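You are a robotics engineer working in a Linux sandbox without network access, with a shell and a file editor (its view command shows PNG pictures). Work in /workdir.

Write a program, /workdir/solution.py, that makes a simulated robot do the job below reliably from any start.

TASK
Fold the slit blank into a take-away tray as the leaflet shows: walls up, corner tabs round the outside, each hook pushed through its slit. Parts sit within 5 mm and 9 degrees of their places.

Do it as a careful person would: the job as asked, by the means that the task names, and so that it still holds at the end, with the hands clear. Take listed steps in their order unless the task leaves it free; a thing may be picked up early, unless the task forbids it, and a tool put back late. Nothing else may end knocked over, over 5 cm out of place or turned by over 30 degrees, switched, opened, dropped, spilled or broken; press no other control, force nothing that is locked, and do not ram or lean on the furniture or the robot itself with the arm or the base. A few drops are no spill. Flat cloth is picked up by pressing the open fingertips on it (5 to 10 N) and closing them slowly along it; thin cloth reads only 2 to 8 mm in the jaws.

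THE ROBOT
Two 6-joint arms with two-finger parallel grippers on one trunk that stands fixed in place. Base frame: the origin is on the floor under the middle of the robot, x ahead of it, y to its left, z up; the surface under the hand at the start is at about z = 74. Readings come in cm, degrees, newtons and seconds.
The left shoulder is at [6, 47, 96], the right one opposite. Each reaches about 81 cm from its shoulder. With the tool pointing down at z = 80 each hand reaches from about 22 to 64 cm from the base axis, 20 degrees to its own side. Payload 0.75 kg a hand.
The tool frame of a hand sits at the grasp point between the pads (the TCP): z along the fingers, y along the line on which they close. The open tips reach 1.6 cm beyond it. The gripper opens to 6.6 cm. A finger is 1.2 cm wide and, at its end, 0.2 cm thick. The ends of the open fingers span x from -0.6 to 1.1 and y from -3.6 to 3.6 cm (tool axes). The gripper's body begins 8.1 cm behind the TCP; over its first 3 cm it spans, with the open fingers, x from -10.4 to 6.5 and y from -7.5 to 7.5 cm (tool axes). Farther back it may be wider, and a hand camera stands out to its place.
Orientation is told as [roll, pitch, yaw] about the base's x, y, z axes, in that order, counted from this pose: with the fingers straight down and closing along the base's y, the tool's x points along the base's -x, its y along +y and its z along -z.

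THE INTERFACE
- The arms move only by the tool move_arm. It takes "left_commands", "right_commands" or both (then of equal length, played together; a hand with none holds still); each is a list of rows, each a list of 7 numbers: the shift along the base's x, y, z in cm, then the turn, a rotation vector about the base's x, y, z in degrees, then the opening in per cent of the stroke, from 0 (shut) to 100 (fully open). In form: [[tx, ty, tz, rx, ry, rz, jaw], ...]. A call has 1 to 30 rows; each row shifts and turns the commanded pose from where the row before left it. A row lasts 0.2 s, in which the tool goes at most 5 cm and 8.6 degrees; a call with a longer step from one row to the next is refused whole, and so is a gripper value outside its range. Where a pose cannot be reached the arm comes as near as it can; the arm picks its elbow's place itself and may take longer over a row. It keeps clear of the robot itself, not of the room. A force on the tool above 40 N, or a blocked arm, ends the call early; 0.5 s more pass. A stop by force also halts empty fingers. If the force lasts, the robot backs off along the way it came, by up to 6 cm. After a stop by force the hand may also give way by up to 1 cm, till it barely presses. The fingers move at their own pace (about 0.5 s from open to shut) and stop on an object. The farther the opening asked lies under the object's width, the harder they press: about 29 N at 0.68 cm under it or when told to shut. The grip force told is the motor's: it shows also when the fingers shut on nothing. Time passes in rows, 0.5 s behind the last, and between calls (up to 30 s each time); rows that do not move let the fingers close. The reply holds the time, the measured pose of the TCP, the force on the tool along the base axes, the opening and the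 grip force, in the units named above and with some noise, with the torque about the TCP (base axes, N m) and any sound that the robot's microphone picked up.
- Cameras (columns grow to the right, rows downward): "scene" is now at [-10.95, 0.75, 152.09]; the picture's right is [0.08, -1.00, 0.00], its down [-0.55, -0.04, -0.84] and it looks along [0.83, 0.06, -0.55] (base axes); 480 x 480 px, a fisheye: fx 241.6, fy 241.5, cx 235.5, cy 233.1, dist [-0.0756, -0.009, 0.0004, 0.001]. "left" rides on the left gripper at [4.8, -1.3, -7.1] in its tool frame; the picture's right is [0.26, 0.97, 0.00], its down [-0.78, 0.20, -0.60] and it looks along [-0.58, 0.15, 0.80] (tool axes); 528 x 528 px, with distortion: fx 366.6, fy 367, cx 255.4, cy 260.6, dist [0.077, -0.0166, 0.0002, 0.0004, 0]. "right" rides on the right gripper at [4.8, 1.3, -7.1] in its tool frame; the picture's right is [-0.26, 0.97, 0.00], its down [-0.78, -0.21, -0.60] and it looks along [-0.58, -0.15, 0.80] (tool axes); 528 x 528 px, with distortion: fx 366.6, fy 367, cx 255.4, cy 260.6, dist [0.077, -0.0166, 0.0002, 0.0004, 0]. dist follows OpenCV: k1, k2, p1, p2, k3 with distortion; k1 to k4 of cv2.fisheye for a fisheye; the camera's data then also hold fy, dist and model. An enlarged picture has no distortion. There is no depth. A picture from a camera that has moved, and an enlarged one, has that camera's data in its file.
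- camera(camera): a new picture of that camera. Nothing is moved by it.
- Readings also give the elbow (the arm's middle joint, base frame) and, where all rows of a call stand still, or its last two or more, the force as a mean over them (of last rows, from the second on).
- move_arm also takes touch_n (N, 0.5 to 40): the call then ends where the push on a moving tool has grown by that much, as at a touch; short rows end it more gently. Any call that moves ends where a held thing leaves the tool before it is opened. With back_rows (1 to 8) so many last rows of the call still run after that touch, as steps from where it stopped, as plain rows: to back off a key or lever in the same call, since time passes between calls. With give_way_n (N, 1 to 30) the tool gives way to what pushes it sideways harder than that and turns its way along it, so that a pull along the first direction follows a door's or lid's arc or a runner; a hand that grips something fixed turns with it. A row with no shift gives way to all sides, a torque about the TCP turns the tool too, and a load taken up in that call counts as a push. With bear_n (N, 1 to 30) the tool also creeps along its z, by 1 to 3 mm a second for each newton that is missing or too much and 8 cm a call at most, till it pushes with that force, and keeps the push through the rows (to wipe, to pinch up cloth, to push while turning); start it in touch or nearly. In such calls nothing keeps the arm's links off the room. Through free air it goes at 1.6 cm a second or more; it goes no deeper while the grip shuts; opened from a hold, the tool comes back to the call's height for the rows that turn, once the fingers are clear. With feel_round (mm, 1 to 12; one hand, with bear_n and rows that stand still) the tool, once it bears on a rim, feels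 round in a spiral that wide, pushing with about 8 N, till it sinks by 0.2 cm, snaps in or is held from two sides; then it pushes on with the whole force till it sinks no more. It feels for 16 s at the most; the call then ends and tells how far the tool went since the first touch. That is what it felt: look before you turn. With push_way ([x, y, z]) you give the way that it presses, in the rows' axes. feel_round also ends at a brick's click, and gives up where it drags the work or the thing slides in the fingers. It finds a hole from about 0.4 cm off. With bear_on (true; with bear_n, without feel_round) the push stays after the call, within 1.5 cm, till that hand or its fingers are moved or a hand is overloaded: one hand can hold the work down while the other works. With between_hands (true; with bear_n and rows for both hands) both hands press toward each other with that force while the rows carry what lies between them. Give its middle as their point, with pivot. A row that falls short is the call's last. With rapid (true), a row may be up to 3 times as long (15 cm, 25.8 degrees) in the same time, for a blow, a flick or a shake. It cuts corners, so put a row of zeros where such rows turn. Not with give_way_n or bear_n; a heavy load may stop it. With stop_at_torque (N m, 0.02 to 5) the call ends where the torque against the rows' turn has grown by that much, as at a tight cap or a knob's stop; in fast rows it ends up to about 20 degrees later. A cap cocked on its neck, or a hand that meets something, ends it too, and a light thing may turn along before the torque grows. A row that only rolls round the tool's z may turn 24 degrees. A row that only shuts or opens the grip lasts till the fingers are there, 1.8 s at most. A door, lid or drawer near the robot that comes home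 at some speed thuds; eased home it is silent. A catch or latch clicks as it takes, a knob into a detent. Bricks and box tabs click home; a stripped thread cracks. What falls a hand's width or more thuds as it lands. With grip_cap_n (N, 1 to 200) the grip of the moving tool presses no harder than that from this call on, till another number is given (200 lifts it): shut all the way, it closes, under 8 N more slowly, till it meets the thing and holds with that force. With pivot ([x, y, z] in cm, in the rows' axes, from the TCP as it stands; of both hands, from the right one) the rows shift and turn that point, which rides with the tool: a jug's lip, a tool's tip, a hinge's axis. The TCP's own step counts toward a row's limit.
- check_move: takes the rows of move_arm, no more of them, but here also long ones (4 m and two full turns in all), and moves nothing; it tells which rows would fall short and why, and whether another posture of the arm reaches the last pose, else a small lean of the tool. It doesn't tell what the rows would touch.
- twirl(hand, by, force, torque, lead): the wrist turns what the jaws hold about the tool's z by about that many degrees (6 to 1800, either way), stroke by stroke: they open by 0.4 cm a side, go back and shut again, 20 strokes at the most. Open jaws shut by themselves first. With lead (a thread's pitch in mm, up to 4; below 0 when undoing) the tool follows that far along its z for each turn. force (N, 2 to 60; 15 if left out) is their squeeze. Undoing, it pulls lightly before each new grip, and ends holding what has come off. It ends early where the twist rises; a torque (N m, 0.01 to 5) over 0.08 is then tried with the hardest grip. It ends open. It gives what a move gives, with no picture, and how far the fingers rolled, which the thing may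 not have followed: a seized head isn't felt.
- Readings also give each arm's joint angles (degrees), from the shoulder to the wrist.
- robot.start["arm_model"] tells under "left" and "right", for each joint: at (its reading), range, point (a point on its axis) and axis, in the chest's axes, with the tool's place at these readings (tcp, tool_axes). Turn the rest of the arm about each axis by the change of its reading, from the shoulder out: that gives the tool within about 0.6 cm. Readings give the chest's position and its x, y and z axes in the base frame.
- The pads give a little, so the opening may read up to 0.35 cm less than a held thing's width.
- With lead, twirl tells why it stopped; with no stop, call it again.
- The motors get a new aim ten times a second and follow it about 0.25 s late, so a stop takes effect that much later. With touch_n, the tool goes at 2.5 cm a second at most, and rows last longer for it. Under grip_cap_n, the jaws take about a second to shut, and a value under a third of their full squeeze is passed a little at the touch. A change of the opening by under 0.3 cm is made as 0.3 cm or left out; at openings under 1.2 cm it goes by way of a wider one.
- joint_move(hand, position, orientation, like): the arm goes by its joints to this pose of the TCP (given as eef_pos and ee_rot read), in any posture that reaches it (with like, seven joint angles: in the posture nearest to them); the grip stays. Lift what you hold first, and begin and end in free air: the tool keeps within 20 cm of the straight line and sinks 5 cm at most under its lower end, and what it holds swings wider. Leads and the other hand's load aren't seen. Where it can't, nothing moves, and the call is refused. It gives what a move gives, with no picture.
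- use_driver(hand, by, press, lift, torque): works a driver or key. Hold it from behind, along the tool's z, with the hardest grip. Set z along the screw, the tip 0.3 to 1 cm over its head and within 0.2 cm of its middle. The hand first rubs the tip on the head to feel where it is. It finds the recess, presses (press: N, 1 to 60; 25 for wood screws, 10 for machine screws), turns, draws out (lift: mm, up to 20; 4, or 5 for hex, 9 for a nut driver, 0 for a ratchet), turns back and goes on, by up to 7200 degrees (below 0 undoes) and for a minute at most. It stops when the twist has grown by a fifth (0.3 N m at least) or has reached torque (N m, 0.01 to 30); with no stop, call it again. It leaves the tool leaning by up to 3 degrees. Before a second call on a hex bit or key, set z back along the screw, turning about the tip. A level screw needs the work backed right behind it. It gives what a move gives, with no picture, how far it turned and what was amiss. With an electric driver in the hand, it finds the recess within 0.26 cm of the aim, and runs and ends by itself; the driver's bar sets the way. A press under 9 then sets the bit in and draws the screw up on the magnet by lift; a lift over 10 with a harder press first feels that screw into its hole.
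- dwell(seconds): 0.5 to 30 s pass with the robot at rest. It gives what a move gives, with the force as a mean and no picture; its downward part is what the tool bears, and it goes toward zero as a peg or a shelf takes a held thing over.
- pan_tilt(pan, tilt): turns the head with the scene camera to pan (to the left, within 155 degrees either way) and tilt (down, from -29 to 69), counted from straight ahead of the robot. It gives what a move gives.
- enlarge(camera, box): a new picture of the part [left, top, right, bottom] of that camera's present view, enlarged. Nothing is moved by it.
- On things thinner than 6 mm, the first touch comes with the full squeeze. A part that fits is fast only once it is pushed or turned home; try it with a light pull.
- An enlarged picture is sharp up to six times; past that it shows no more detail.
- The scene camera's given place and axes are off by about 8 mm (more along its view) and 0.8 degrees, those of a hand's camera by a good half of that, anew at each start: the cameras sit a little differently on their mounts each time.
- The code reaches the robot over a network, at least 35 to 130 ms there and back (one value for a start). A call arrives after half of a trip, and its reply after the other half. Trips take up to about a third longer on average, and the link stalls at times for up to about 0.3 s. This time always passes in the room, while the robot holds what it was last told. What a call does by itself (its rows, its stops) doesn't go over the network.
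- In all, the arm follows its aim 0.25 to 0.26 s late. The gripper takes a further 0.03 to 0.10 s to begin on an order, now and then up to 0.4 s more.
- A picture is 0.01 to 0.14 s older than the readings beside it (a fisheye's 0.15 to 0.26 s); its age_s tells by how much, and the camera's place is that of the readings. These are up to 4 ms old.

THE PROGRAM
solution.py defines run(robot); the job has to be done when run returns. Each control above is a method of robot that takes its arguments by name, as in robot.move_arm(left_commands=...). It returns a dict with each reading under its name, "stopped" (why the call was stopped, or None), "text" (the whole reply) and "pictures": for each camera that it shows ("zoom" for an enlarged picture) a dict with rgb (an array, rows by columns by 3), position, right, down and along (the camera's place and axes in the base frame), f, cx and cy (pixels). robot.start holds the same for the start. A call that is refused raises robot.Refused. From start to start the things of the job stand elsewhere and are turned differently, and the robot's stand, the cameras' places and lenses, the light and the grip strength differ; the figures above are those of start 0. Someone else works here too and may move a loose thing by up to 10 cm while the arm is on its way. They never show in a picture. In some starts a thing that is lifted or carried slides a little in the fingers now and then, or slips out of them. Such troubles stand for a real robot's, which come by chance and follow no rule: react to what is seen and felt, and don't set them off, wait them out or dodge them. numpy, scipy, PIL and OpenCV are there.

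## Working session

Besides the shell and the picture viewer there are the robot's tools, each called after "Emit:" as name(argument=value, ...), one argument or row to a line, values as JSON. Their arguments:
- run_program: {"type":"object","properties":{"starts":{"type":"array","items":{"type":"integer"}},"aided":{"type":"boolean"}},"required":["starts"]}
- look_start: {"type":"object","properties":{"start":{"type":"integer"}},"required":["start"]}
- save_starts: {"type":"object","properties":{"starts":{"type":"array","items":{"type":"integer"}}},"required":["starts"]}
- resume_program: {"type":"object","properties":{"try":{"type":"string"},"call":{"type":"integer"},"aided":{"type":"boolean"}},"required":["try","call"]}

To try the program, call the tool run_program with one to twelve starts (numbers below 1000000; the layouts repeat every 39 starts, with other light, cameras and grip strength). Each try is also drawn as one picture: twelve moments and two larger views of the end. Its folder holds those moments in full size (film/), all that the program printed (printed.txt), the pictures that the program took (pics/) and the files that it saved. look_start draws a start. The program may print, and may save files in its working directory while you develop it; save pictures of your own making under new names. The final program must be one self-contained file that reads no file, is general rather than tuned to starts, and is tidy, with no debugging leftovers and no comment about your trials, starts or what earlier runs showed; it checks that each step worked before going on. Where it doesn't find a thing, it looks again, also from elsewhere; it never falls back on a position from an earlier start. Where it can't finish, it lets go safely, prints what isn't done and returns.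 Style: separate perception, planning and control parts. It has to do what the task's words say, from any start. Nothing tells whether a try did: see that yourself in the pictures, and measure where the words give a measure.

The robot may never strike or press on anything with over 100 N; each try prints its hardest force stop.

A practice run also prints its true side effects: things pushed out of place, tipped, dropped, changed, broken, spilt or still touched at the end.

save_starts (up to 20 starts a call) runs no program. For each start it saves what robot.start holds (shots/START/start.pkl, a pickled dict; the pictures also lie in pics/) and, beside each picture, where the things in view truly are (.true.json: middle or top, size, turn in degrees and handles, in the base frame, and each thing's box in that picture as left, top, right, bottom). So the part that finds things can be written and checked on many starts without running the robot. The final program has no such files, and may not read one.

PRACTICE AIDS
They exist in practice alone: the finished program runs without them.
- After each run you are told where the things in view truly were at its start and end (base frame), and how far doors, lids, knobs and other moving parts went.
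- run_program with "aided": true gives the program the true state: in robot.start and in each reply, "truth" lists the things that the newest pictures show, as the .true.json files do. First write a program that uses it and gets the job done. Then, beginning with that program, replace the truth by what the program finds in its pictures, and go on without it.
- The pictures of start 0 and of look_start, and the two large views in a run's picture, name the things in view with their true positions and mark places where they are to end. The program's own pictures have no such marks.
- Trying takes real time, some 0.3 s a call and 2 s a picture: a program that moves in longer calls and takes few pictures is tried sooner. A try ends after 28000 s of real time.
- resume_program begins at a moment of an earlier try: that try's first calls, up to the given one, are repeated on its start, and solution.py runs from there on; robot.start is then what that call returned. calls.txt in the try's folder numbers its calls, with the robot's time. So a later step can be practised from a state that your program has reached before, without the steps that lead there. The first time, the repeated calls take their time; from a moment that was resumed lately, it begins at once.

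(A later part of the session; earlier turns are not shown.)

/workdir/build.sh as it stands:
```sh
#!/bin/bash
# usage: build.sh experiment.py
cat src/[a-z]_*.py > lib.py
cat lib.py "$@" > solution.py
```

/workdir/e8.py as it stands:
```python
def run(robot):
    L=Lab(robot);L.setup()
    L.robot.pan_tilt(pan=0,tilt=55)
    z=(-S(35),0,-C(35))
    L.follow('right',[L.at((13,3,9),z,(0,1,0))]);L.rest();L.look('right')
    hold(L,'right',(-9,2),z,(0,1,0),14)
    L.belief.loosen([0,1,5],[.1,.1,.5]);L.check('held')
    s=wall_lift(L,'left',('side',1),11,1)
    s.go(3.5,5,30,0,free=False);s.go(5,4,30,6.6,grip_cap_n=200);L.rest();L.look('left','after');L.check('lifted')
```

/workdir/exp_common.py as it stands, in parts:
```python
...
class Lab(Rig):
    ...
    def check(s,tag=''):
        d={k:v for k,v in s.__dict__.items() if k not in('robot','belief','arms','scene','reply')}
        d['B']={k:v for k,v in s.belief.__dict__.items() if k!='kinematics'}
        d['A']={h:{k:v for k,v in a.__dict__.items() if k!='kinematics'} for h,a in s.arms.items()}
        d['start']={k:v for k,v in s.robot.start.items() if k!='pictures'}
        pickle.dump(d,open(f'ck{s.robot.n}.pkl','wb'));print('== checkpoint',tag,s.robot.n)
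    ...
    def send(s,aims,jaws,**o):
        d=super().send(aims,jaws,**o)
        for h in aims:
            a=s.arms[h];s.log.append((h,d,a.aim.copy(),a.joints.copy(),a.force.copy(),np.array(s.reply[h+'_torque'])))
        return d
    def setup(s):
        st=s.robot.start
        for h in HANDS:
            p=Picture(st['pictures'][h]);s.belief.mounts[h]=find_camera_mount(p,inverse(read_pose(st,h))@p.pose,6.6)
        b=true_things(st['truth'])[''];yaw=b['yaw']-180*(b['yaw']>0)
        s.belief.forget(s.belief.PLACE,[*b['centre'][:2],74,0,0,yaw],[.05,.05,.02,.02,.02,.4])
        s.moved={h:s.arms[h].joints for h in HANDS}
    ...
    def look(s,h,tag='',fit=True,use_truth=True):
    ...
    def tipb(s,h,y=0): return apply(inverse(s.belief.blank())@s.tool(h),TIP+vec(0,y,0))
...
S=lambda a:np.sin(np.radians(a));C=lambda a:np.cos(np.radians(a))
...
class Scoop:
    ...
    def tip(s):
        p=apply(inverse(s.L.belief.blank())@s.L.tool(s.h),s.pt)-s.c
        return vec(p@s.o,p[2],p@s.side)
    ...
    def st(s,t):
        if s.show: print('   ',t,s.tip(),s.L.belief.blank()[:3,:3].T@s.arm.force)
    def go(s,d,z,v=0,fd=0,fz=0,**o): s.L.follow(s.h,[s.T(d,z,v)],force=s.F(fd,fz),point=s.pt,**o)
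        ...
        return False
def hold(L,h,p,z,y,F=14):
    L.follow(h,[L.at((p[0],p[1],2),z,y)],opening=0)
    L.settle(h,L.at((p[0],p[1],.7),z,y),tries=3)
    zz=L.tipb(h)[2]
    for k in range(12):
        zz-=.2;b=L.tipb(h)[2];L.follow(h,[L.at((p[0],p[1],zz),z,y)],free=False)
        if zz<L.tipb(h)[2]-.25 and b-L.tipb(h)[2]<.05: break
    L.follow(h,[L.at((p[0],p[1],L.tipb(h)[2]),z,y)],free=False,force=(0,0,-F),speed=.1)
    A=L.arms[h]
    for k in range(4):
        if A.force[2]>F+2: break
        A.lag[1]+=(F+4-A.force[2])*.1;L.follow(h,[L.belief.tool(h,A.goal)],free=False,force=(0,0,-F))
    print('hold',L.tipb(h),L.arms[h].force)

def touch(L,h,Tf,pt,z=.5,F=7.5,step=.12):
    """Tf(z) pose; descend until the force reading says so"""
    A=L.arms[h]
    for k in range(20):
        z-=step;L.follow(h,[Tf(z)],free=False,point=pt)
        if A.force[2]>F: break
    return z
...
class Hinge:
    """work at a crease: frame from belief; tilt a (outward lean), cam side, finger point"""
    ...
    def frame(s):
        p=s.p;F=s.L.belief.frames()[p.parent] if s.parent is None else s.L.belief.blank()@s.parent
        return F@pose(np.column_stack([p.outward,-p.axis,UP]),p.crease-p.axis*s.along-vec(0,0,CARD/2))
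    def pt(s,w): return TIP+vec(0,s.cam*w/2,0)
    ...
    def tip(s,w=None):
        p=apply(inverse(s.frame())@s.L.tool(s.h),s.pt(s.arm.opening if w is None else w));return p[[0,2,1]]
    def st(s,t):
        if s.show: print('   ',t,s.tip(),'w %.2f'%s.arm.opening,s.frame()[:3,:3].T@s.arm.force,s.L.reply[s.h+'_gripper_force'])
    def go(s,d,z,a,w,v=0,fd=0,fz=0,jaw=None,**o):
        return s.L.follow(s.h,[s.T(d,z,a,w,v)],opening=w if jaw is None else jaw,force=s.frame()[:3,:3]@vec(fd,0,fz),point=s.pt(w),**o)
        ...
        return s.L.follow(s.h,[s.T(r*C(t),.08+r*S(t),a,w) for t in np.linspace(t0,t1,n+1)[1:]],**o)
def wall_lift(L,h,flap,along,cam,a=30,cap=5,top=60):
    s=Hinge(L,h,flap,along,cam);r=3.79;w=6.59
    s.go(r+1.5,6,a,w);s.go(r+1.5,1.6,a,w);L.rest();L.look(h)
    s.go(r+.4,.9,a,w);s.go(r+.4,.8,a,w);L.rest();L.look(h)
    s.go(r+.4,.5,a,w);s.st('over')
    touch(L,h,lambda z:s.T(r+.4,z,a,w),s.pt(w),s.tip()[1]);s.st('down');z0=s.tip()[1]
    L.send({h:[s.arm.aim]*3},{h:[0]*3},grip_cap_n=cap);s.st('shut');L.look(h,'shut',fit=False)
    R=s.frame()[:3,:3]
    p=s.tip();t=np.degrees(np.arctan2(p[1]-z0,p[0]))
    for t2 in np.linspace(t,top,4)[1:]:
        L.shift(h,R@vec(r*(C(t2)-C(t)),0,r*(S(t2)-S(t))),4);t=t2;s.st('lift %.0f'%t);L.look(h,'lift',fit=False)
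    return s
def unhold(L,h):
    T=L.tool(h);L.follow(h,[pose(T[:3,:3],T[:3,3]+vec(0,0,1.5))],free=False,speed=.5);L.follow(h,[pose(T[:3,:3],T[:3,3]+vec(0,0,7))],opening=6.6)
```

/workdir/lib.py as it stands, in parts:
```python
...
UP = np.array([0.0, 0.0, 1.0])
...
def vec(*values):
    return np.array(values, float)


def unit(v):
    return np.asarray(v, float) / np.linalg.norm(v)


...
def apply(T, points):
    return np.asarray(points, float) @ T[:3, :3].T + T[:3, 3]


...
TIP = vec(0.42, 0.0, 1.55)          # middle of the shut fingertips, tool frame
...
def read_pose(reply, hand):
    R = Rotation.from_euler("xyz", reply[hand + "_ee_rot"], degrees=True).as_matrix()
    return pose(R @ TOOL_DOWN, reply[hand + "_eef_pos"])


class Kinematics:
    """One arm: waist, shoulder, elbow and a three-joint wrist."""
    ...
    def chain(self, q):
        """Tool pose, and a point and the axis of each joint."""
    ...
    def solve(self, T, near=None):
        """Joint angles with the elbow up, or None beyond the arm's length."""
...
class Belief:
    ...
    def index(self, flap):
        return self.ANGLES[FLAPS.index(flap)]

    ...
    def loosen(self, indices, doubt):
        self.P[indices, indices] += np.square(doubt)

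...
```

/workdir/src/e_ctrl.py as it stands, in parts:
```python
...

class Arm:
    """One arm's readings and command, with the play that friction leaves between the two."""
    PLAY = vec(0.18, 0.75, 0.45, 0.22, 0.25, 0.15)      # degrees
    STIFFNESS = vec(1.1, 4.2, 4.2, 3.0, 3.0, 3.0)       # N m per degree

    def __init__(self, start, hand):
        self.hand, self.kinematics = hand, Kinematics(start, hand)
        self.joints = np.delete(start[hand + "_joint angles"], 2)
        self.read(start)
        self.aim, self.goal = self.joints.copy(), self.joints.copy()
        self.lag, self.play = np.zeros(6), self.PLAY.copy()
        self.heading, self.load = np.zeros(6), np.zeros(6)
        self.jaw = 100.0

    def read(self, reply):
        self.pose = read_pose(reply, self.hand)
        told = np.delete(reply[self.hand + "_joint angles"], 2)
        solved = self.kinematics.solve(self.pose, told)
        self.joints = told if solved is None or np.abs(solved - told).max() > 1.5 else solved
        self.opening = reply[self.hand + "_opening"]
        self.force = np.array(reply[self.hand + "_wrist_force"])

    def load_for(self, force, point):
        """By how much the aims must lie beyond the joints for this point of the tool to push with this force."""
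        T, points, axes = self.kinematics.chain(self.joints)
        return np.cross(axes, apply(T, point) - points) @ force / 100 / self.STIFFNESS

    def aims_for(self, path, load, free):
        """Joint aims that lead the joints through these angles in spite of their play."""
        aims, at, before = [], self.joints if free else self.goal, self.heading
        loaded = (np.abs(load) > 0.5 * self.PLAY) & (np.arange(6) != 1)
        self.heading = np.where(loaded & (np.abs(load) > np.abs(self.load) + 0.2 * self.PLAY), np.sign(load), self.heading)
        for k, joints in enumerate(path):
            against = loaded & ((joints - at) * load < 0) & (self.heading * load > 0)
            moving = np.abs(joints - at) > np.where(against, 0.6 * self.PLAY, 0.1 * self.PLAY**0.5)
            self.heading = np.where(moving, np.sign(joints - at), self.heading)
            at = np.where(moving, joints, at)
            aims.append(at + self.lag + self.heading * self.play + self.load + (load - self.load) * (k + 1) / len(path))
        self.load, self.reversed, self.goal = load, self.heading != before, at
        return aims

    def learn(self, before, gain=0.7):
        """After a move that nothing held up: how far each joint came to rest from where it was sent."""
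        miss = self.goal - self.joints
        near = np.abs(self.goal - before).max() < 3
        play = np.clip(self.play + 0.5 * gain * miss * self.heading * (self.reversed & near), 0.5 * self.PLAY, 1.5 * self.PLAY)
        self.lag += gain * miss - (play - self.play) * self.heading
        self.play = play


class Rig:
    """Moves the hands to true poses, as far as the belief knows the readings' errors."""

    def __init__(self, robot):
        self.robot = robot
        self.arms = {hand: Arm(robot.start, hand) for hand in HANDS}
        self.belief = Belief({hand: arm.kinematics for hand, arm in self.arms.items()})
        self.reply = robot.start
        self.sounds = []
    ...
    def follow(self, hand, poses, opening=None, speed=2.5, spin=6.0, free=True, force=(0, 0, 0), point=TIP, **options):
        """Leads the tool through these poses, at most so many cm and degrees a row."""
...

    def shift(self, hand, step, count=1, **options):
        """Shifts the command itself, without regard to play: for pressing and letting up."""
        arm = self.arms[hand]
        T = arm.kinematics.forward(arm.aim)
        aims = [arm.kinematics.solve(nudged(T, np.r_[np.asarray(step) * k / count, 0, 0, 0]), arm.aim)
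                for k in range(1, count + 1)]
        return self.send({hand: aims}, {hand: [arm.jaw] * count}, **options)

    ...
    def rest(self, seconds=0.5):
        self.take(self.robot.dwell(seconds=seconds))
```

```bash
cd /workdir; python3 - <<'E'
s=open('src/e_ctrl.py').read()
a=s.index('class Arm:');b=s.index('class Rig:')
s=s[:a]+'''class Arm:
    """One arm's readings and command, with the sag and the play that lie between the two."""
    SAG = vec(0, 1.19, 1.2, 4, 4, 4)                    # degrees per metre of lever
    PLAY = vec(0.16, 0.25, 0.39, 0.16, 0.16, 0.12)      # degrees, without load
    PLAY_BY_LOAD = vec(0, 0.65, 0, 0, 0, 0)             # degrees per metre of lever
    STIFFNESS = vec(1.1, 4.2, 4.2, 3.0, 3.0, 3.0)       # N m per degree
    STILL = vec(0.04, 0.06, 0.06, 0.05, 0.05, 0.1)      # degrees: a smaller step is left out

    def __init__(self, start, hand):
        self.hand, self.kinematics = hand, Kinematics(start, hand)
        self.joints = np.delete(start[hand + "_joint angles"], 2)
        self.read(start)
        self.goal = self.joints.copy()
        self.aim = self.joints + self.SAG * self.levers(self.joints) + vec(0, 0.27, 0, 0, 0, 0)
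        self.heading, self.load = np.zeros(6), np.zeros(6)
        self.jaw = 100.0

    def read(self, reply):
        self.pose = read_pose(reply, self.hand)
        told = np.delete(reply[self.hand + "_joint angles"], 2)
        solved = self.kinematics.solve(self.pose, told)
        self.joints = told if solved is None or np.abs(solved - told).max() > 1.5 else solved
        self.opening = reply[self.hand + "_opening"]
        self.force = np.array(reply[self.hand + "_wrist_force"])

    def levers(self, joints):
        """The levers (m) at which the weights of the upper arm, the forearm and the hand hang on each joint."""
        T, points, axes = self.kinematics.chain(joints)
        rise = [np.cross(axes, p - points)[:, 2] / 100 for p in (points[2], points[3], T[:3, 3])]
        return rise[0] * (np.arange(6) < 2) + rise[1] * (np.arange(6) < 3) + 0.5 * rise[2]

    def load_for(self, force, point):
        """By how much the aims must lie beyond the joints for this point of the tool to push with this force."""
        T, points, axes = self.kinematics.chain(self.joints)
        return np.cross(axes, apply(T, point) - points) @ force / 100 / self.STIFFNESS

    def aims_for(self, path, load, free):
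        """Joint aims that lead the joints through these angles in spite of their sag and play."""
        aims, at = [], self.joints if free else self.goal
        loaded = (np.abs(load) > 0.5 * self.PLAY) & (np.arange(6) != 1)
        growing = np.abs(load) > np.abs(self.load) + 0.2 * self.PLAY
        self.heading = np.where(loaded & growing, np.sign(load), self.heading)
        for k, joints in enumerate(path):
            against = loaded & ((joints - at) * load < 0) & (self.heading * load > 0)
            moving = np.abs(joints - at) > np.where(against, 0.6 * self.PLAY, self.STILL)
            self.heading = np.where(moving, np.sign(joints - at), self.heading)
            at = np.where(moving, joints, at)
            levers = self.levers(at)
            aims.append(at + self.SAG * levers + self.heading * (self.PLAY + self.PLAY_BY_LOAD * np.abs(levers))
                        + self.load + (load - self.load) * (k + 1) / len(path))
        self.load, self.goal = load, at
        return aims

    def learn(self, before, gain=0.5):
        """After a move that nothing held up: where a joint came to rest tells where its aim truly lies."""
        moved = np.abs(self.joints - before) > 2 * self.STILL
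        short = (self.goal - self.joints) * self.heading > 0
        self.aim = self.aim + gain * np.clip(self.joints - self.goal, -1, 1) * (moved | short)


'''+s[b:]
open('src/e_ctrl.py','w').write(s)
s=open('exp_common.py').read()
a=s.index('def hold(');b=s.index('def touch(')
s=s[:a]+'''def hold(L,h,p,z,y,F=14):
    L.follow(h,[L.at((p[0],p[1],2),z,y)],opening=0)
    L.follow(h,[L.at((p[0],p[1],.8),z,y)])
    L.follow(h,[L.at((p[0],p[1],.1),z,y)],free=False,force=(0,0,-3),speed=.3);print('hold',L.tipb(h),L.arms[h].force)
    L.follow(h,[L.at((p[0],p[1],L.tipb(h)[2]),z,y)]*3,free=False,force=(0,0,-F))
    print('hold',L.tipb(h),L.arms[h].force)

'''+s[b:]
a=s.index('def wall_lift(');b=s.index('def unhold(')
s=s[:a]+'''def wall_lift(L,h,flap,along,cam,a=30,cap=5,top=60,P=6):
    s=Hinge(L,h,flap,along,cam);r=3.79;w=6.59
    s.go(r+1.5,6,a,w);s.go(r+1.5,1.6,a,w);L.rest();L.look(h)
    s.go(r+.4,.9,a,w);L.rest();L.look(h)
    s.go(r+.4,.5,a,w);s.st('over')
    s.go(r+.3,0,a,w,fz=-4,free=False,speed=.2);s.st('down');z0=s.tip()[1]
    s.go(r-.05,z0,a,w,fz=-4,fd=-P,free=False,speed=.1);s.st('push')
    L.send({h:[s.arm.aim]*5},{h:[0]*5},grip_cap_n=cap);s.st('shut');L.look(h,'shut',fit=False)
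    for k in range(6):
        p=s.tip();t=np.degrees(np.arctan2(p[1]-z0,p[0]));w=s.arm.opening
        if t>top or np.hypot(p[0],p[1]-z0)<r-.5: break
        t2=t+15;s.arm.goal=s.arm.joints
        s.go(r*C(t2),z0+r*S(t2),a,w,fd=-P*C(t2),fz=-P*S(t2),jaw=0,free=False,speed=.25);s.st('lift %.0f'%t2);L.look(h,'lift',fit=False)
    return s
'''+s[b:]
open('exp_common.py','w').write(s)
E
./build.sh exp_common.py e8.py
```

```text
(no output)
```

Emit:
run_program(
  starts=[2],
  aided=true,
)

```text
start 2: the program ran to its end; ended at 34 s after 24 calls; force stops 0; side effects: hooked tray is still touched; picture: runs/027_start2/film.png
truly, at the start (base frame, cm): slit tray blank middle [35.3, 4.4, 74.1], turned -80.0 degrees; slit tray blank right end wall middle [38.3, -12.2, 74.1], turned to 0.0 degrees (shut 90.0, open 0.0); slit tray blank front right corner tab middle [25.5, -14.4, 74.1], turned to 0.0 degrees (shut 90.0, open 0.0); slit tray blank left end wall middle [32.4, 21.1, 74.1], turned to 0.0 degrees (shut 90.0, open 0.0); slit tray blank front side wall middle [22.8, 2.2, 74.1], turned to 0.0 degrees (shut 90.0, open 0.0); slit tray blank back left corner tab middle [45.1, 23.3, 74.1], turned to 0.0 degrees (shut 90.0, open 0.0); slit tray blank back right corner tab middle [51.0, -9.9, 74.1], turned to 0.0 degrees (shut 90.0, open 0.0); slit tray blank back left hook middle [44.7, 25.4, 74.1], turned to 0.0 degrees (shut 90.0, open 0.0); slit tray blank back right hook middle [51.4, -12.0, 74.1], turned to 0.0 degrees (shut 90.0, open 0.0); slit tray blank back side wall middle [47.9, 6.7, 74.1], turned to 0.0 degrees (shut 90.0, open 0.0); tray leaflet middle [72.1, -5.3, 87.3], turned -78.0 degrees
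truly, at the end (base frame, cm): slit tray blank middle [34.7, 4.4, 74.1], turned -79.0 degrees; slit tray blank left end wall middle [31.6, 21.1, 74.1], turned to 0.1 degrees (shut 90.0, open 0.0); slit tray blank back left corner tab middle [44.3, 23.4, 74.1], turned to 0.0 degrees (shut 90.0, open 0.0); slit tray blank back side wall middle [47.3, 6.8, 74.1], turned to 0.0 degrees (shut 90.0, open 0.0); slit tray blank front side wall middle [22.2, 2.1, 74.1], turned to 0.0 degrees (shut 90.0, open 0.0); slit tray blank right end wall middle [37.9, -12.2, 74.1], turned to 0.0 degrees (shut 90.0, open 0.0); slit tray blank back right corner tab middle [50.6, -9.7, 74.1], turned to 0.0 degrees (shut 90.0, open 0.0); slit tray blank front right corner tab middle [25.2, -14.5, 74.1], turned to 0.0 degrees (shut 90.0, open 0.0); slit tray blank back right hook middle [51.0, -11.9, 74.1], turned to -0.0 degrees (shut 90.0, open 0.0); tray leaflet middle [72.1, -5.3, 87.3], turned -78.0 degrees
truly, parts that move: slit tray blank right end wall turns from 90 (shut) to 0 (open) degrees: 0 at the start, 0 to 0 on the way, 0 at the end; slit tray blank front right corner tab turns from 90 (shut) to 0 (open) degrees: 0 at the start, 0 to 0 on the way, 0 at the end; slit tray blank left end wall turns from 90 (shut) to 0 (open) degrees: 0 at the start, 0 to 0.1 on the way, 0.1 at the end; slit tray blank front side wall turns from 90 (shut) to 0 (open) degrees: 0 at the start, 0 to 0 on the way, 0 at the end; slit tray blank back left corner tab turns from 90 (shut) to 0 (open) degrees: 0 at the start, 0 to 0 on the way, 0 at the end; slit tray blank back right corner tab turns from 90 (shut) to 0 (open) degrees: 0 at the start, 0 to 0 on the way, 0 at the end; slit tray blank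 back left hook turns from 90 (shut) to 0 (open) degrees: 0 at the start, 0 to 0 on the way, -0 at the end; slit tray blank back right hook turns from 90 (shut) to 0 (open) degrees: 0 at the start, 0 to 0 on the way, -0 at the end
 right 97 0.98 corr [ 0.26 -0.07 -0.21  0.14 -0.89  3.  ] tip [13.09  3.21  8.69]  ([35.3, 4.4, 74.1], -80.0, 0)
hold [-8.95  2.14  0.22] [ -8.2 -14.5   8.1]
hold [-8.84  2.1   0.19] [ 7.5 11.3  8.5]
== checkpoint held 8
 left 228 0.96 corr [ 0.06 -0.76 -0.39 -2.88 -0.51  0.66] tip [-10.34  13.15   2.84]  ([35.3, 4.4, 74.1], -80.0, 0)
 left 185 0.93 corr [ 0.1   0.12  0.18  0.22  0.06 -0.06] tip [-11.    12.29   2.71]  ([35.3, 4.4, 74.1], -80.0, 0)
    over [4.11 0.42 0.13] w 6.61 [-2.64  1.76  3.8 ] 0.1
    down [ 4.14 -0.08  0.15] w 6.52 [-6.91  4.71  9.6 ] 0.1
    push [ 3.67 -0.08 -0.14] w 6.61 [ 21.88 -12.2   -1.6 ] 0.1
    shut [-0.8   1.41 -1.01] w 0.00 [ 4.55 -4.92 -2.5 ] 0.4
shut  ([34.7, 4.4, 74.1], -79.0, 0)
after left 187 0.77 corr [ 0.24  0.06 -0.06 -0.06 -0.6   0.28] tip [-10.72  13.32   5.64]  ([34.7, 4.4, 74.1], -79.0, 0)
== checkpoint lifted 24
```

```bash
cd /workdir; python3 - <<'E'
s=open('src/e_ctrl.py').read()
s=s.replace('''    def learn(self, before, gain=0.5):''','''    def aim_at(self, joints, load, heading):
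        levers = self.levers(joints)
        self.goal, self.load, self.heading = joints, load, heading
        return joints + self.SAG * levers + heading * (self.PLAY + self.PLAY_BY_LOAD * np.abs(levers)) + load

    def learn(self, before, gain=0.5):''')
s=s.replace('''    def shift(self, hand, step''','''    def lean(self, hand, force, point=TIP, driving=(1,), travel=0.0, rows=3, **options):
        """Pushes with this force from where the tool is; the driving joints first go on by travel (cm)."""
        arm = self.arms[hand]
        load = arm.load_for(force, point)
        heading = np.sign(load) * np.isin(np.arange(6), driving)
        rate = np.radians(np.abs(load) * arm.STIFFNESS * 100 / np.linalg.norm(force))
        joints = arm.joints + heading * travel / max(1e-6, np.abs(heading) @ rate)
        start, aim = arm.aim, arm.aim_at(joints, load, heading)
        return self.send({hand: [start + (aim - start) * (k + 1) / rows for k in range(rows)]},
                         {hand: [arm.jaw] * rows}, **options)

    def creep(self, hand, point, spots, forces):
        """Leads a point of the tool through these spots by waist and wrist alone, which have little play."""
        arm = self.arms[hand]
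        joints, heading, aims = arm.joints.copy(), arm.heading * vec(1, 0, 0, 1, 1, 1), []
        light = [0, 3, 4, 5]
        for spot, force in zip(spots, forces):
            before = joints.copy()
            for _ in range(2):
                T, points, axes = arm.kinematics.chain(joints + self.belief.x[self.belief.ERRORS[hand]])
                J = np.radians(np.cross(axes, apply(T, point) - points))[light]
                joints[light] += np.linalg.lstsq(np.vstack([J.T, 0.002 * axes[light].T]),
                                                 np.r_[spot - apply(T, point), 0, 0, 0], rcond=None)[0]
            load = arm.load_for(force, point)
            heading = np.where(np.abs(joints - before) > 0.02, np.sign(joints - before), heading)
            heading[0] = np.sign(load[0]) if abs(load[0]) > arm.PLAY[0] else heading[0]
            aims.append(arm.aim_at(joints.copy(), load, heading))
        return self.send({hand: aims}, {hand: [arm.jaw] * len(aims)})

    def shift(self, hand, step''')
open('src/e_ctrl.py','w').write(s)
s=open('exp_common.py').read()
a=s.index('def hold(');b=s.index('def touch(')
s=s[:a]+'''def hold(L,h,p,z,y,F=14):
    L.follow(h,[L.at((p[0],p[1],2),z,y)],opening=0)
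    L.follow(h,[L.at((p[0],p[1],.6),z,y)])
    L.lean(h,vec(0,0,-3),travel=L.tipb(h)[2]-.16);print('hold',L.tipb(h),L.arms[h].force)
    L.lean(h,vec(0,0,-F))
    print('hold',L.tipb(h),L.arms[h].force)

'''+s[b:]
a=s.index('def wall_lift(');b=s.index('def unhold(')
s=s[:a]+'''def wall_lift(L,h,flap,along,cam,a=30,top=30,P=5,far=True,k=.2):
    s=Hinge(L,h,flap,along,cam);r=3.79;w=6.59;A=s.arm
    if far: s.go(r+1.5,6,a,w)
    s.go(r+1.5,1.6,a,w);L.rest();L.look(h)
    s.go(r+.45,.9,a,w);L.rest();L.look(h)
    s.go(r+.45,.4,a,w);s.st('over');pt=s.pt(w)
    L.lean(h,vec(0,0,-3),pt,travel=s.tip()[1]-.05);s.st('down')
    F=s.frame();R=F[:3,:3];tang=unit(np.cross(UP,F[:3,3]+r*R[:,0]-A.kinematics.shoulder));c=-tang@R[:,0];tang*=np.sign(c);c=abs(c)
    print('    off',np.degrees(np.arccos(c)))
    L.lean(h,tang*(P*c+2)-3*UP,pt,driving=(0,1),travel=0,rows=1) if 0 else None
    load=A.load_for(tang*(P*c+2),pt)[0];lever=abs(load)*1.1*100/(P*c+2)
    a0=A.aim.copy();d=A.joints[0]+load+np.sign(load)*(.16+np.degrees((s.tip()[0]-r)/c/lever))-a0[0]
    L.send({h:[a0+np.r_[d*(i+1)/4,0,0,0,0,0] for i in range(4)]},{h:[A.jaw]*4});s.st('push')
    d0,z0,v0=s.tip(w)
    t0=0
    for t1 in (10,20,top):
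        ts=np.linspace(t0,t1,4)[1:] if t0 else np.r_[0,np.linspace(0,t1,4)[1:]]
        d,z,v=s.tip(w);rr=np.hypot(d-d0+r,z-z0);t=np.degrees(np.arctan2(z-z0,d-d0+r))
        if rr<r-.5: break
        ts=np.linspace(t,t1,5)
        L.creep(h,pt,[apply(F,(d0-r+rr*C(t),v,z0+rr*S(t))) for t in ts],[R@(P*vec(-C(t),0,-S(t))+min(2,t*k)*vec(-S(t),0,C(t))) for t in ts]);t0=t1
        s.st('lift %d'%t1);L.look(h,'lift',fit=False)
    return s
'''+s[b:]
open('exp_common.py','w').write(s)
E
cat > e8.py <<'E'
def run(robot):
    L=Lab(robot);L.setup()
    L.robot.pan_tilt(pan=0,tilt=55)
    z=(-S(35),0,-C(35))
    L.follow('right',[L.at((13,3,9),z,(0,1,0))]);L.rest();L.look('right')
    hold(L,'right',(-9,2),z,(0,1,0),16)
    L.belief.loosen([0,1,5],[.1,.1,.5]);L.check('held')
    s=wall_lift(L,'left',('side',1),11,1)
    s.go(5,3,30,6.6,free=False);L.rest();L.look('left','after');L.check('lifted')
    s.go(5,7,30,6.6)
    s=wall_lift(L,'left',('end',-1),-2,1)
    s.go(5,3,30,6.6,free=False);L.rest();L.look('left','after');L.check('lifted')
E
./build.sh exp_common.py e8.py
```

```text
(no output)
```

Emit:
run_program(
  starts=[2],
  aided=true,
)

```text
start 2: the program ran to its end; ended at 45 s after 39 calls; force stops 0; side effects: hooked tray is still touched; picture: runs/028_start2/film.png
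truly, at the start (base frame, cm): slit tray blank middle [35.3, 4.4, 74.1], turned -80.0 degrees; slit tray blank right end wall middle [38.3, -12.2, 74.1], turned to 0.0 degrees (shut 90.0, open 0.0); slit tray blank front right corner tab middle [25.5, -14.4, 74.1], turned to 0.0 degrees (shut 90.0, open 0.0); slit tray blank left end wall middle [32.4, 21.1, 74.1], turned to 0.0 degrees (shut 90.0, open 0.0); slit tray blank front side wall middle [22.8, 2.2, 74.1], turned to 0.0 degrees (shut 90.0, open 0.0); slit tray blank back left corner tab middle [45.1, 23.3, 74.1], turned to 0.0 degrees (shut 90.0, open 0.0); slit tray blank back right corner tab middle [51.0, -9.9, 74.1], turned to 0.0 degrees (shut 90.0, open 0.0); slit tray blank back left hook middle [44.7, 25.4, 74.1], turned to 0.0 degrees (shut 90.0, open 0.0); slit tray blank back right hook middle [51.4, -12.0, 74.1], turned to 0.0 degrees (shut 90.0, open 0.0); slit tray blank back side wall middle [47.9, 6.7, 74.1], turned to 0.0 degrees (shut 90.0, open 0.0); tray leaflet middle [72.1, -5.3, 87.3], turned -78.0 degrees
truly, at the end (base frame, cm): slit tray blank middle [35.4, 4.5, 74.1], turned -80.0 degrees; slit tray blank left end wall middle [32.4, 21.2, 74.1], turned to 0.0 degrees (shut 90.0, open 0.0); slit tray blank back left hook middle [44.7, 25.5, 74.1], turned to -0.0 degrees (shut 90.0, open 0.0); slit tray blank back left corner tab middle [45.1, 23.3, 74.1], turned to 0.0 degrees (shut 90.0, open 0.0); slit tray blank back side wall middle [47.9, 6.7, 74.1], turned to 0.7 degrees (shut 90.0, open 0.0); slit tray blank front side wall middle [22.8, 2.3, 74.1], turned to 0.0 degrees (shut 90.0, open 0.0); slit tray blank right end wall middle [38.3, -12.2, 74.1], turned to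 0.0 degrees (shut 90.0, open 0.0); slit tray blank front right corner tab middle [25.6, -14.3, 74.1], turned to -0.0 degrees (shut 90.0, open 0.0); tray leaflet middle [72.1, -5.3, 87.3], turned -78.0 degrees
truly, parts that move: slit tray blank right end wall turns from 90 (shut) to 0 (open) degrees: 0 at the start, 0 to 0 on the way, 0 at the end; slit tray blank front right corner tab turns from 90 (shut) to 0 (open) degrees: 0 at the start, 0 to 0 on the way, -0 at the end; slit tray blank left end wall turns from 90 (shut) to 0 (open) degrees: 0 at the start, 0 to 0 on the way, 0 at the end; slit tray blank front side wall turns from 90 (shut) to 0 (open) degrees: 0 at the start, 0 to 0 on the way, 0 at the end; slit tray blank back left corner tab turns from 90 (shut) to 0 (open) degrees: 0 at the start, 0 to 0 on the way, 0 at the end; slit tray blank back right corner tab turns from 90 (shut) to 0 (open) degrees: 0 at the start, 0 to 0 on the way, 0 at the end; slit tray blank back left hook turns from 90 (shut) to 0 (open) degrees: 0 at the start, 0 to 0 on the way, -0 at the end; slit tray blank back right hook turns from 90 (shut) to 0 (open) degrees: 0 at the start, 0 to 0 on the way, -0 at the end
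 right 90 1.00 corr [ 0.25 -0.04 -0.21  0.05 -0.92  2.96] tip [13.13  3.21  8.56]  ([35.3, 4.4, 74.1], -80.0, 0)
hold [-8.92  2.15  0.2 ] [-4.  -3.4  6.9]
hold [-8.92  2.17  0.16] [ -6.5 -10.   22.3]
== checkpoint held 8
 left 226 0.95 corr [ 0.04 -0.78 -0.38 -2.84 -0.61  0.67] tip [-10.24  13.22   2.82]  ([35.3, 4.5, 74.1], -80.0, 0)
 left 181 0.93 corr [ 0.04  0.11  0.19  0.21  0.06 -0.08] tip [-11.05  12.23   2.61]  ([35.3, 4.5, 74.1], -80.0, 0)
    over [4.01 0.27 0.18] w 6.61 [-4.25  1.83  3.6 ] 0.1
    down [ 3.99 -0.07  0.25] w 6.59 [-11.75  10.3    6.6 ] 0.1
    off 45.481377798853174
    push [ 3.89 -0.06  0.22] w 6.61 [1.18 7.   8.6 ] 0.1
    lift 10 [ 2.51  0.63 -0.86] w 6.61 [-7.32  4.68 -0.2 ] 0.1
lift S+=1 ([35.3, 4.5, 74.1], -80.0, 0)
after left 233 0.95 corr [-0.03 -0.   -0.01 -0.01  0.02 -0.05] tip [-10.83  12.93   4.57] S+=1 ([35.3, 4.5, 74.1], -80.0, 0)
== checkpoint lifted 23
 left 166 0.97 corr [ 0.89 -0.44  0.07 -1.04  0.17 -0.45] tip [-16.89   2.61   3.29] S+=1 ([35.4, 4.5, 74.1], -80.0, 0)
 left 166 0.98 corr [ 0.03  0.03 -0.02 -0.01 -0.03  0.02] tip [-16.51   2.01   2.51] S+=1 ([35.4, 4.5, 74.1], -80.0, 0)
    over [ 4.31  0.38 -0.06] w 6.61 [4.32 3.44 5.  ] 0.2
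    down [ 4.46 -0.11  0.17] w 6.61 [1.69 0.43 5.7 ] 0.0
    off 49.37474445234533
    push [ 4.11 -0.11  0.44] w 6.59 [ 9.06 -3.42  8.6 ] 0.1
    lift 10 [3.4  0.59 1.13] w 6.61 [-0.43  1.08 -3.4 ] 0.2
lift S+=1 ([35.4, 4.5, 74.1], -80.0, 0)
after left 171 0.90 corr [-0.01 -0.06 -0.04 -0.09  0.03 -0.01] tip [-17.03   1.95   4.7 ] S+=1 ([35.4, 4.5, 74.1], -80.0, 0)
== checkpoint lifted 39
```

```bash
cd /workdir; ls; wc -l src/*.py exp_common.py e8.py; cat src/a_geom.py src/b_blank.py
```

```text
build.sh
dev.py
e1.py
e2.py
e3.py
e4.py
e5.py
e6.py
e7.py
e8.py
e9.py
exp_common.py
exp_data.py
f1.py
f2.py
fit18.pkl
geo.py
lib.py
lib0.py
m0.png
mont.py
pics
runs
shape.py
shots
solution.py
src
start0
t1.py
t2.py
t3.py
t4.py
t5.py
t6.py
t7.py
t8.py
t9.py
v.sh
  148 src/a_geom.py
   69 src/b_blank.py
  107 src/c_cam.py
  231 src/d_fit.py
  200 src/e_ctrl.py
  232 exp_common.py
   12 e8.py
  999 total
import numpy as np
import cv2
from scipy.ndimage import map_coordinates
from scipy.spatial.transform import Rotation

HANDS = ("left", "right")
UP = np.array([0.0, 0.0, 1.0])


# ---------------------------------------------------------------- geometry

def vec(*values):
    return np.array(values, float)


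def unit(v):
    return np.asarray(v, float) / np.linalg.norm(v)


def turn(axis, degrees):
    return cv2.Rodrigues(unit(axis) * np.radians(degrees))[0]


def from_rotvec(degrees):
    return cv2.Rodrigues(np.radians(np.asarray(degrees, float)))[0]


def to_rotvec(R):
    return Rotation.from_matrix(R).as_rotvec(degrees=True)


def pose(R=None, p=(0, 0, 0)):
    T = np.eye(4)
    if R is not None:
        T[:3, :3] = R
    T[:3, 3] = p
    return T


def inverse(T):
    return pose(T[:3, :3].T, -T[:3, :3].T @ T[:3, 3])


def apply(T, points):
    return np.asarray(points, float) @ T[:3, :3].T + T[:3, 3]


def about(point, axis, degrees):
    """The turn about a line, as a pose."""
    R = turn(axis, degrees)
    return pose(R, point - R @ point)


def difference(A, B):
    """Shift (cm) and turn (degrees) that take pose B to pose A."""
    return np.r_[A[:3, 3] - B[:3, 3], to_rotvec(A[:3, :3] @ B[:3, :3].T)]


def nudged(T, step):
    return pose(from_rotvec(step[3:]) @ T[:3, :3], T[:3, 3] + step[:3])


def between(A, B, share):
    return nudged(A, difference(B, A) * share)


def wrap(degrees, period=360.0):
    return (degrees + period / 2) % period - period / 2


# ---------------------------------------------------------------- the robot's build

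TOOL_DOWN = np.diag([-1.0, 1.0, -1.0])
STROKE = 6.6
TIP = vec(0.42, 0.0, 1.55)          # middle of the shut fingertips, tool frame
TIP_HALF_WIDTH, TIP_THICKNESS = 0.5, 0.16


def read_pose(reply, hand):
    R = Rotation.from_euler("xyz", reply[hand + "_ee_rot"], degrees=True).as_matrix()
    return pose(R @ TOOL_DOWN, reply[hand + "_eef_pos"])


class Kinematics:
    """One arm: waist, shoulder, elbow and a three-joint wrist."""
    UPPER, OFFSET, FOREARM, HAND = 30.0, 6.0, 30.0, 20.0
    FLANGE = np.array([[0.0, 0, 1], [0, 1, 0], [-1, 0, 0]])

    def __init__(self, start, hand):
        model = start["arm_model"][hand]
        self.shoulder = vec(*model["point"][1]) + vec(0, 0, round(start["chest position"][2], 1))
        self.sense = np.sign(model["axis"][0][2])
        self.limits = np.delete(np.array(model["range"]), 2, axis=0)

    def chain(self, q):
        """Tool pose, and a point and the axis of each joint."""
        x, y = vec(1, 0, 0), vec(0, 1, 0)
        waist = turn(UP, self.sense * q[0])
        upper = waist @ turn(y, q[1])
        elbow = self.shoulder + upper @ vec(self.OFFSET, 0, self.UPPER)
        fore = upper @ turn(y, q[2] - 90)
        wrist = elbow + fore[:, 0] * self.FOREARM
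        rolled = fore @ turn(x, self.sense * q[3])
        hand = rolled @ turn(y, q[4])
        R = hand @ turn(x, self.sense * q[5]) @ self.FLANGE
        points = np.array([self.shoulder, self.shoulder, elbow, wrist, wrist, wrist])
        axes = np.array([self.sense * UP, waist[:, 1], waist[:, 1], self.sense * fore[:, 0],
                         rolled[:, 1], self.sense * hand[:, 0]])
        return pose(R, wrist + R[:, 2] * self.HAND), points, axes

    def forward(self, q):
        return self.chain(q)[0]

    def jacobian(self, q):
        """Shift (cm) and turn (degrees) of the tool for a degree of each joint."""
        T, points, axes = self.chain(q)
        return np.vstack([np.radians(np.cross(axes, T[:3, 3] - points)).T, axes.T])

    def solve(self, T, near=None):
        """Joint angles with the elbow up, or None beyond the arm's length."""
        w = T[:3, 3] - T[:3, 2] * self.HAND - self.shoulder
        upper, reach = np.hypot(self.UPPER, self.OFFSET), np.linalg.norm(w)
        if reach >= upper + self.FOREARM:
            return None
        lean = np.degrees(np.arctan2(self.OFFSET, self.UPPER))
        bend = np.degrees(np.arccos((reach**2 - upper**2 - self.FOREARM**2) / (2 * upper * self.FOREARM)))
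        rise = np.degrees(np.arccos((reach**2 + upper**2 - self.FOREARM**2) / (2 * upper * reach)))
        heading = np.degrees(np.arctan2(w[1], w[0]))
        q1 = np.degrees(np.arctan2(np.hypot(w[0], w[1]), w[2])) - rise - lean
        q2 = bend + lean
        W = (turn(UP, heading) @ turn((0, 1, 0), q1 + q2 - 90)).T @ T[:3, :3] @ self.FLANGE.T
        pitch = np.degrees(np.arccos(np.clip(W[0, 0], -1, 1)))
        roll = np.degrees(np.arctan2(W[1, 0], -W[2, 0]))
        spin = np.degrees(np.arctan2(W[0, 1], W[0, 2]))
        s = self.sense
        options = [vec(s * heading, q1, q2, s * roll, pitch, s * spin),
                   vec(s * heading, q1, q2, s * wrap(roll + 180), -pitch, s * wrap(spin + 180))]
        if near is None:
            return options[0]
        for q in options:
            q[[3, 5]] = near[[3, 5]] + wrap(q[[3, 5]] - near[[3, 5]])
        return min(options, key=lambda q: np.abs(q - near).sum())

    def margin(self, q):
        """Degrees left to the nearest joint limit or to the stretched arm."""
        if q is None:
            return -90.0
        return min((q - self.limits[:, 0]).min(), (self.limits[:, 1] - q).min(), q[2] - 22.0)


# ---------------------------------------------------------------- the blank
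# Its own frame: x along the long side, y along the short side, z up from the table.

CARD = 0.16
END_CREASE, SIDE_CREASE, TAB_CREASE, HOOK_CREASE = 15.05, 10.9, 15.31, 18.51
WALL, HOOK_LENGTH, HOOK_MIDDLE = 3.79, 1.1, 12.9
SLIT = (16.05, 18.09, 7.33, 8.02)
CORNERS = ((1, 1), (1, -1), (-1, 1), (-1, -1))


class Panel:
    """A flat piece of the blank, hinged to its parent; rings keep the card on their left."""

    def __init__(self, parent, crease, outward, rings, cut):
        self.parent, self.outward = parent, vec(*outward, 0)
        self.crease = vec(*crease, CARD / 2)
        self.axis = np.cross(self.outward, UP)
        self.rings = [np.array(ring, float) for ring in rings]
        self.cut = [(np.array(a, float), np.array(b, float)) for line in cut for a, b in zip(line, line[1:])]


def build_panels():
    def mirrored(line, sx, sy):
        line = [(sx * x, sy * y) for x, y in line]
        return line if sx * sy > 0 else line[::-1]

    e, s, t, h = END_CREASE, SIDE_CREASE, TAB_CREASE, HOOK_CREASE
    end_top, side_top = e + WALL, s + WALL
    end = [(e, -10.8), (end_top - 0.38, -10.8), (end_top, -10.42),
           (end_top, 10.42), (end_top - 0.38, 10.8), (e, 10.8)]
    x0, x1, y0, y1 = SLIT
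    slit = [(x0, y0), (x0, y1), (x1, y1), (x1, y0), (x0, y0)]
    slits = [slit, mirrored(slit, 1, -1)]
    notch = [(1.27 * np.cos(a), side_top - 1.27 * np.sin(a)) for a in np.linspace(0, np.pi, 7)]
    rim = [(t, side_top)] + notch + [(-t, side_top)]
    tab_low = [(t, 11.18), (17.77, 11.42), (h, 12.06)]
    tab_high = [(h, 13.7), (17.77, 14.46), (t, 14.58)]
    hook = [(h, 12.06), (h + HOOK_LENGTH, 12.49), (h + HOOK_LENGTH, 13.3), (h, 13.7)]

    panels = {"base": Panel(None, (0, 0), (1, 0), [[(e, -s), (e, s), (-e, s), (-e, -s)]], [])}
    for k in (1, -1):
        lines = [mirrored(line, k, 1) for line in [end] + slits]
        panels["end", k] = Panel("base", (k * e, 0), (k, 0), lines, lines)
    for k in (1, -1):
        panels["side", k] = Panel("base", (0, k * s), (0, k), [mirrored([(e, s)] + rim + [(-e, s)], 1, k)],
                                  [mirrored(rim, 1, k)])
    for sx, sy in CORNERS:
        panels["tab", sx, sy] = Panel(("side", sy), (sx * t, sy * HOOK_MIDDLE), (sx, 0),
                                      [mirrored(tab_low + tab_high, sx, sy)],
                                      [mirrored(tab_low, sx, sy), mirrored(tab_high, sx, sy)])
    for sx, sy in CORNERS:
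        line = mirrored(hook, sx, sy)
        panels["hook", sx, sy] = Panel(("tab", sx, sy), (sx * h, sy * HOOK_MIDDLE), (sx, 0), [line], [line])
    return panels


PANELS = build_panels()
FLAPS = [name for name in PANELS if name != "base"]


def fold(angles):
    """Where each panel has got to from the flat, for these crease angles (in the order of FLAPS)."""
    frames = {"base": np.eye(4)}
    for name, angle in zip(FLAPS, angles):
        panel = PANELS[name]
        frames[name] = frames[panel.parent] @ about(panel.crease, panel.axis, angle)
    return frames
```

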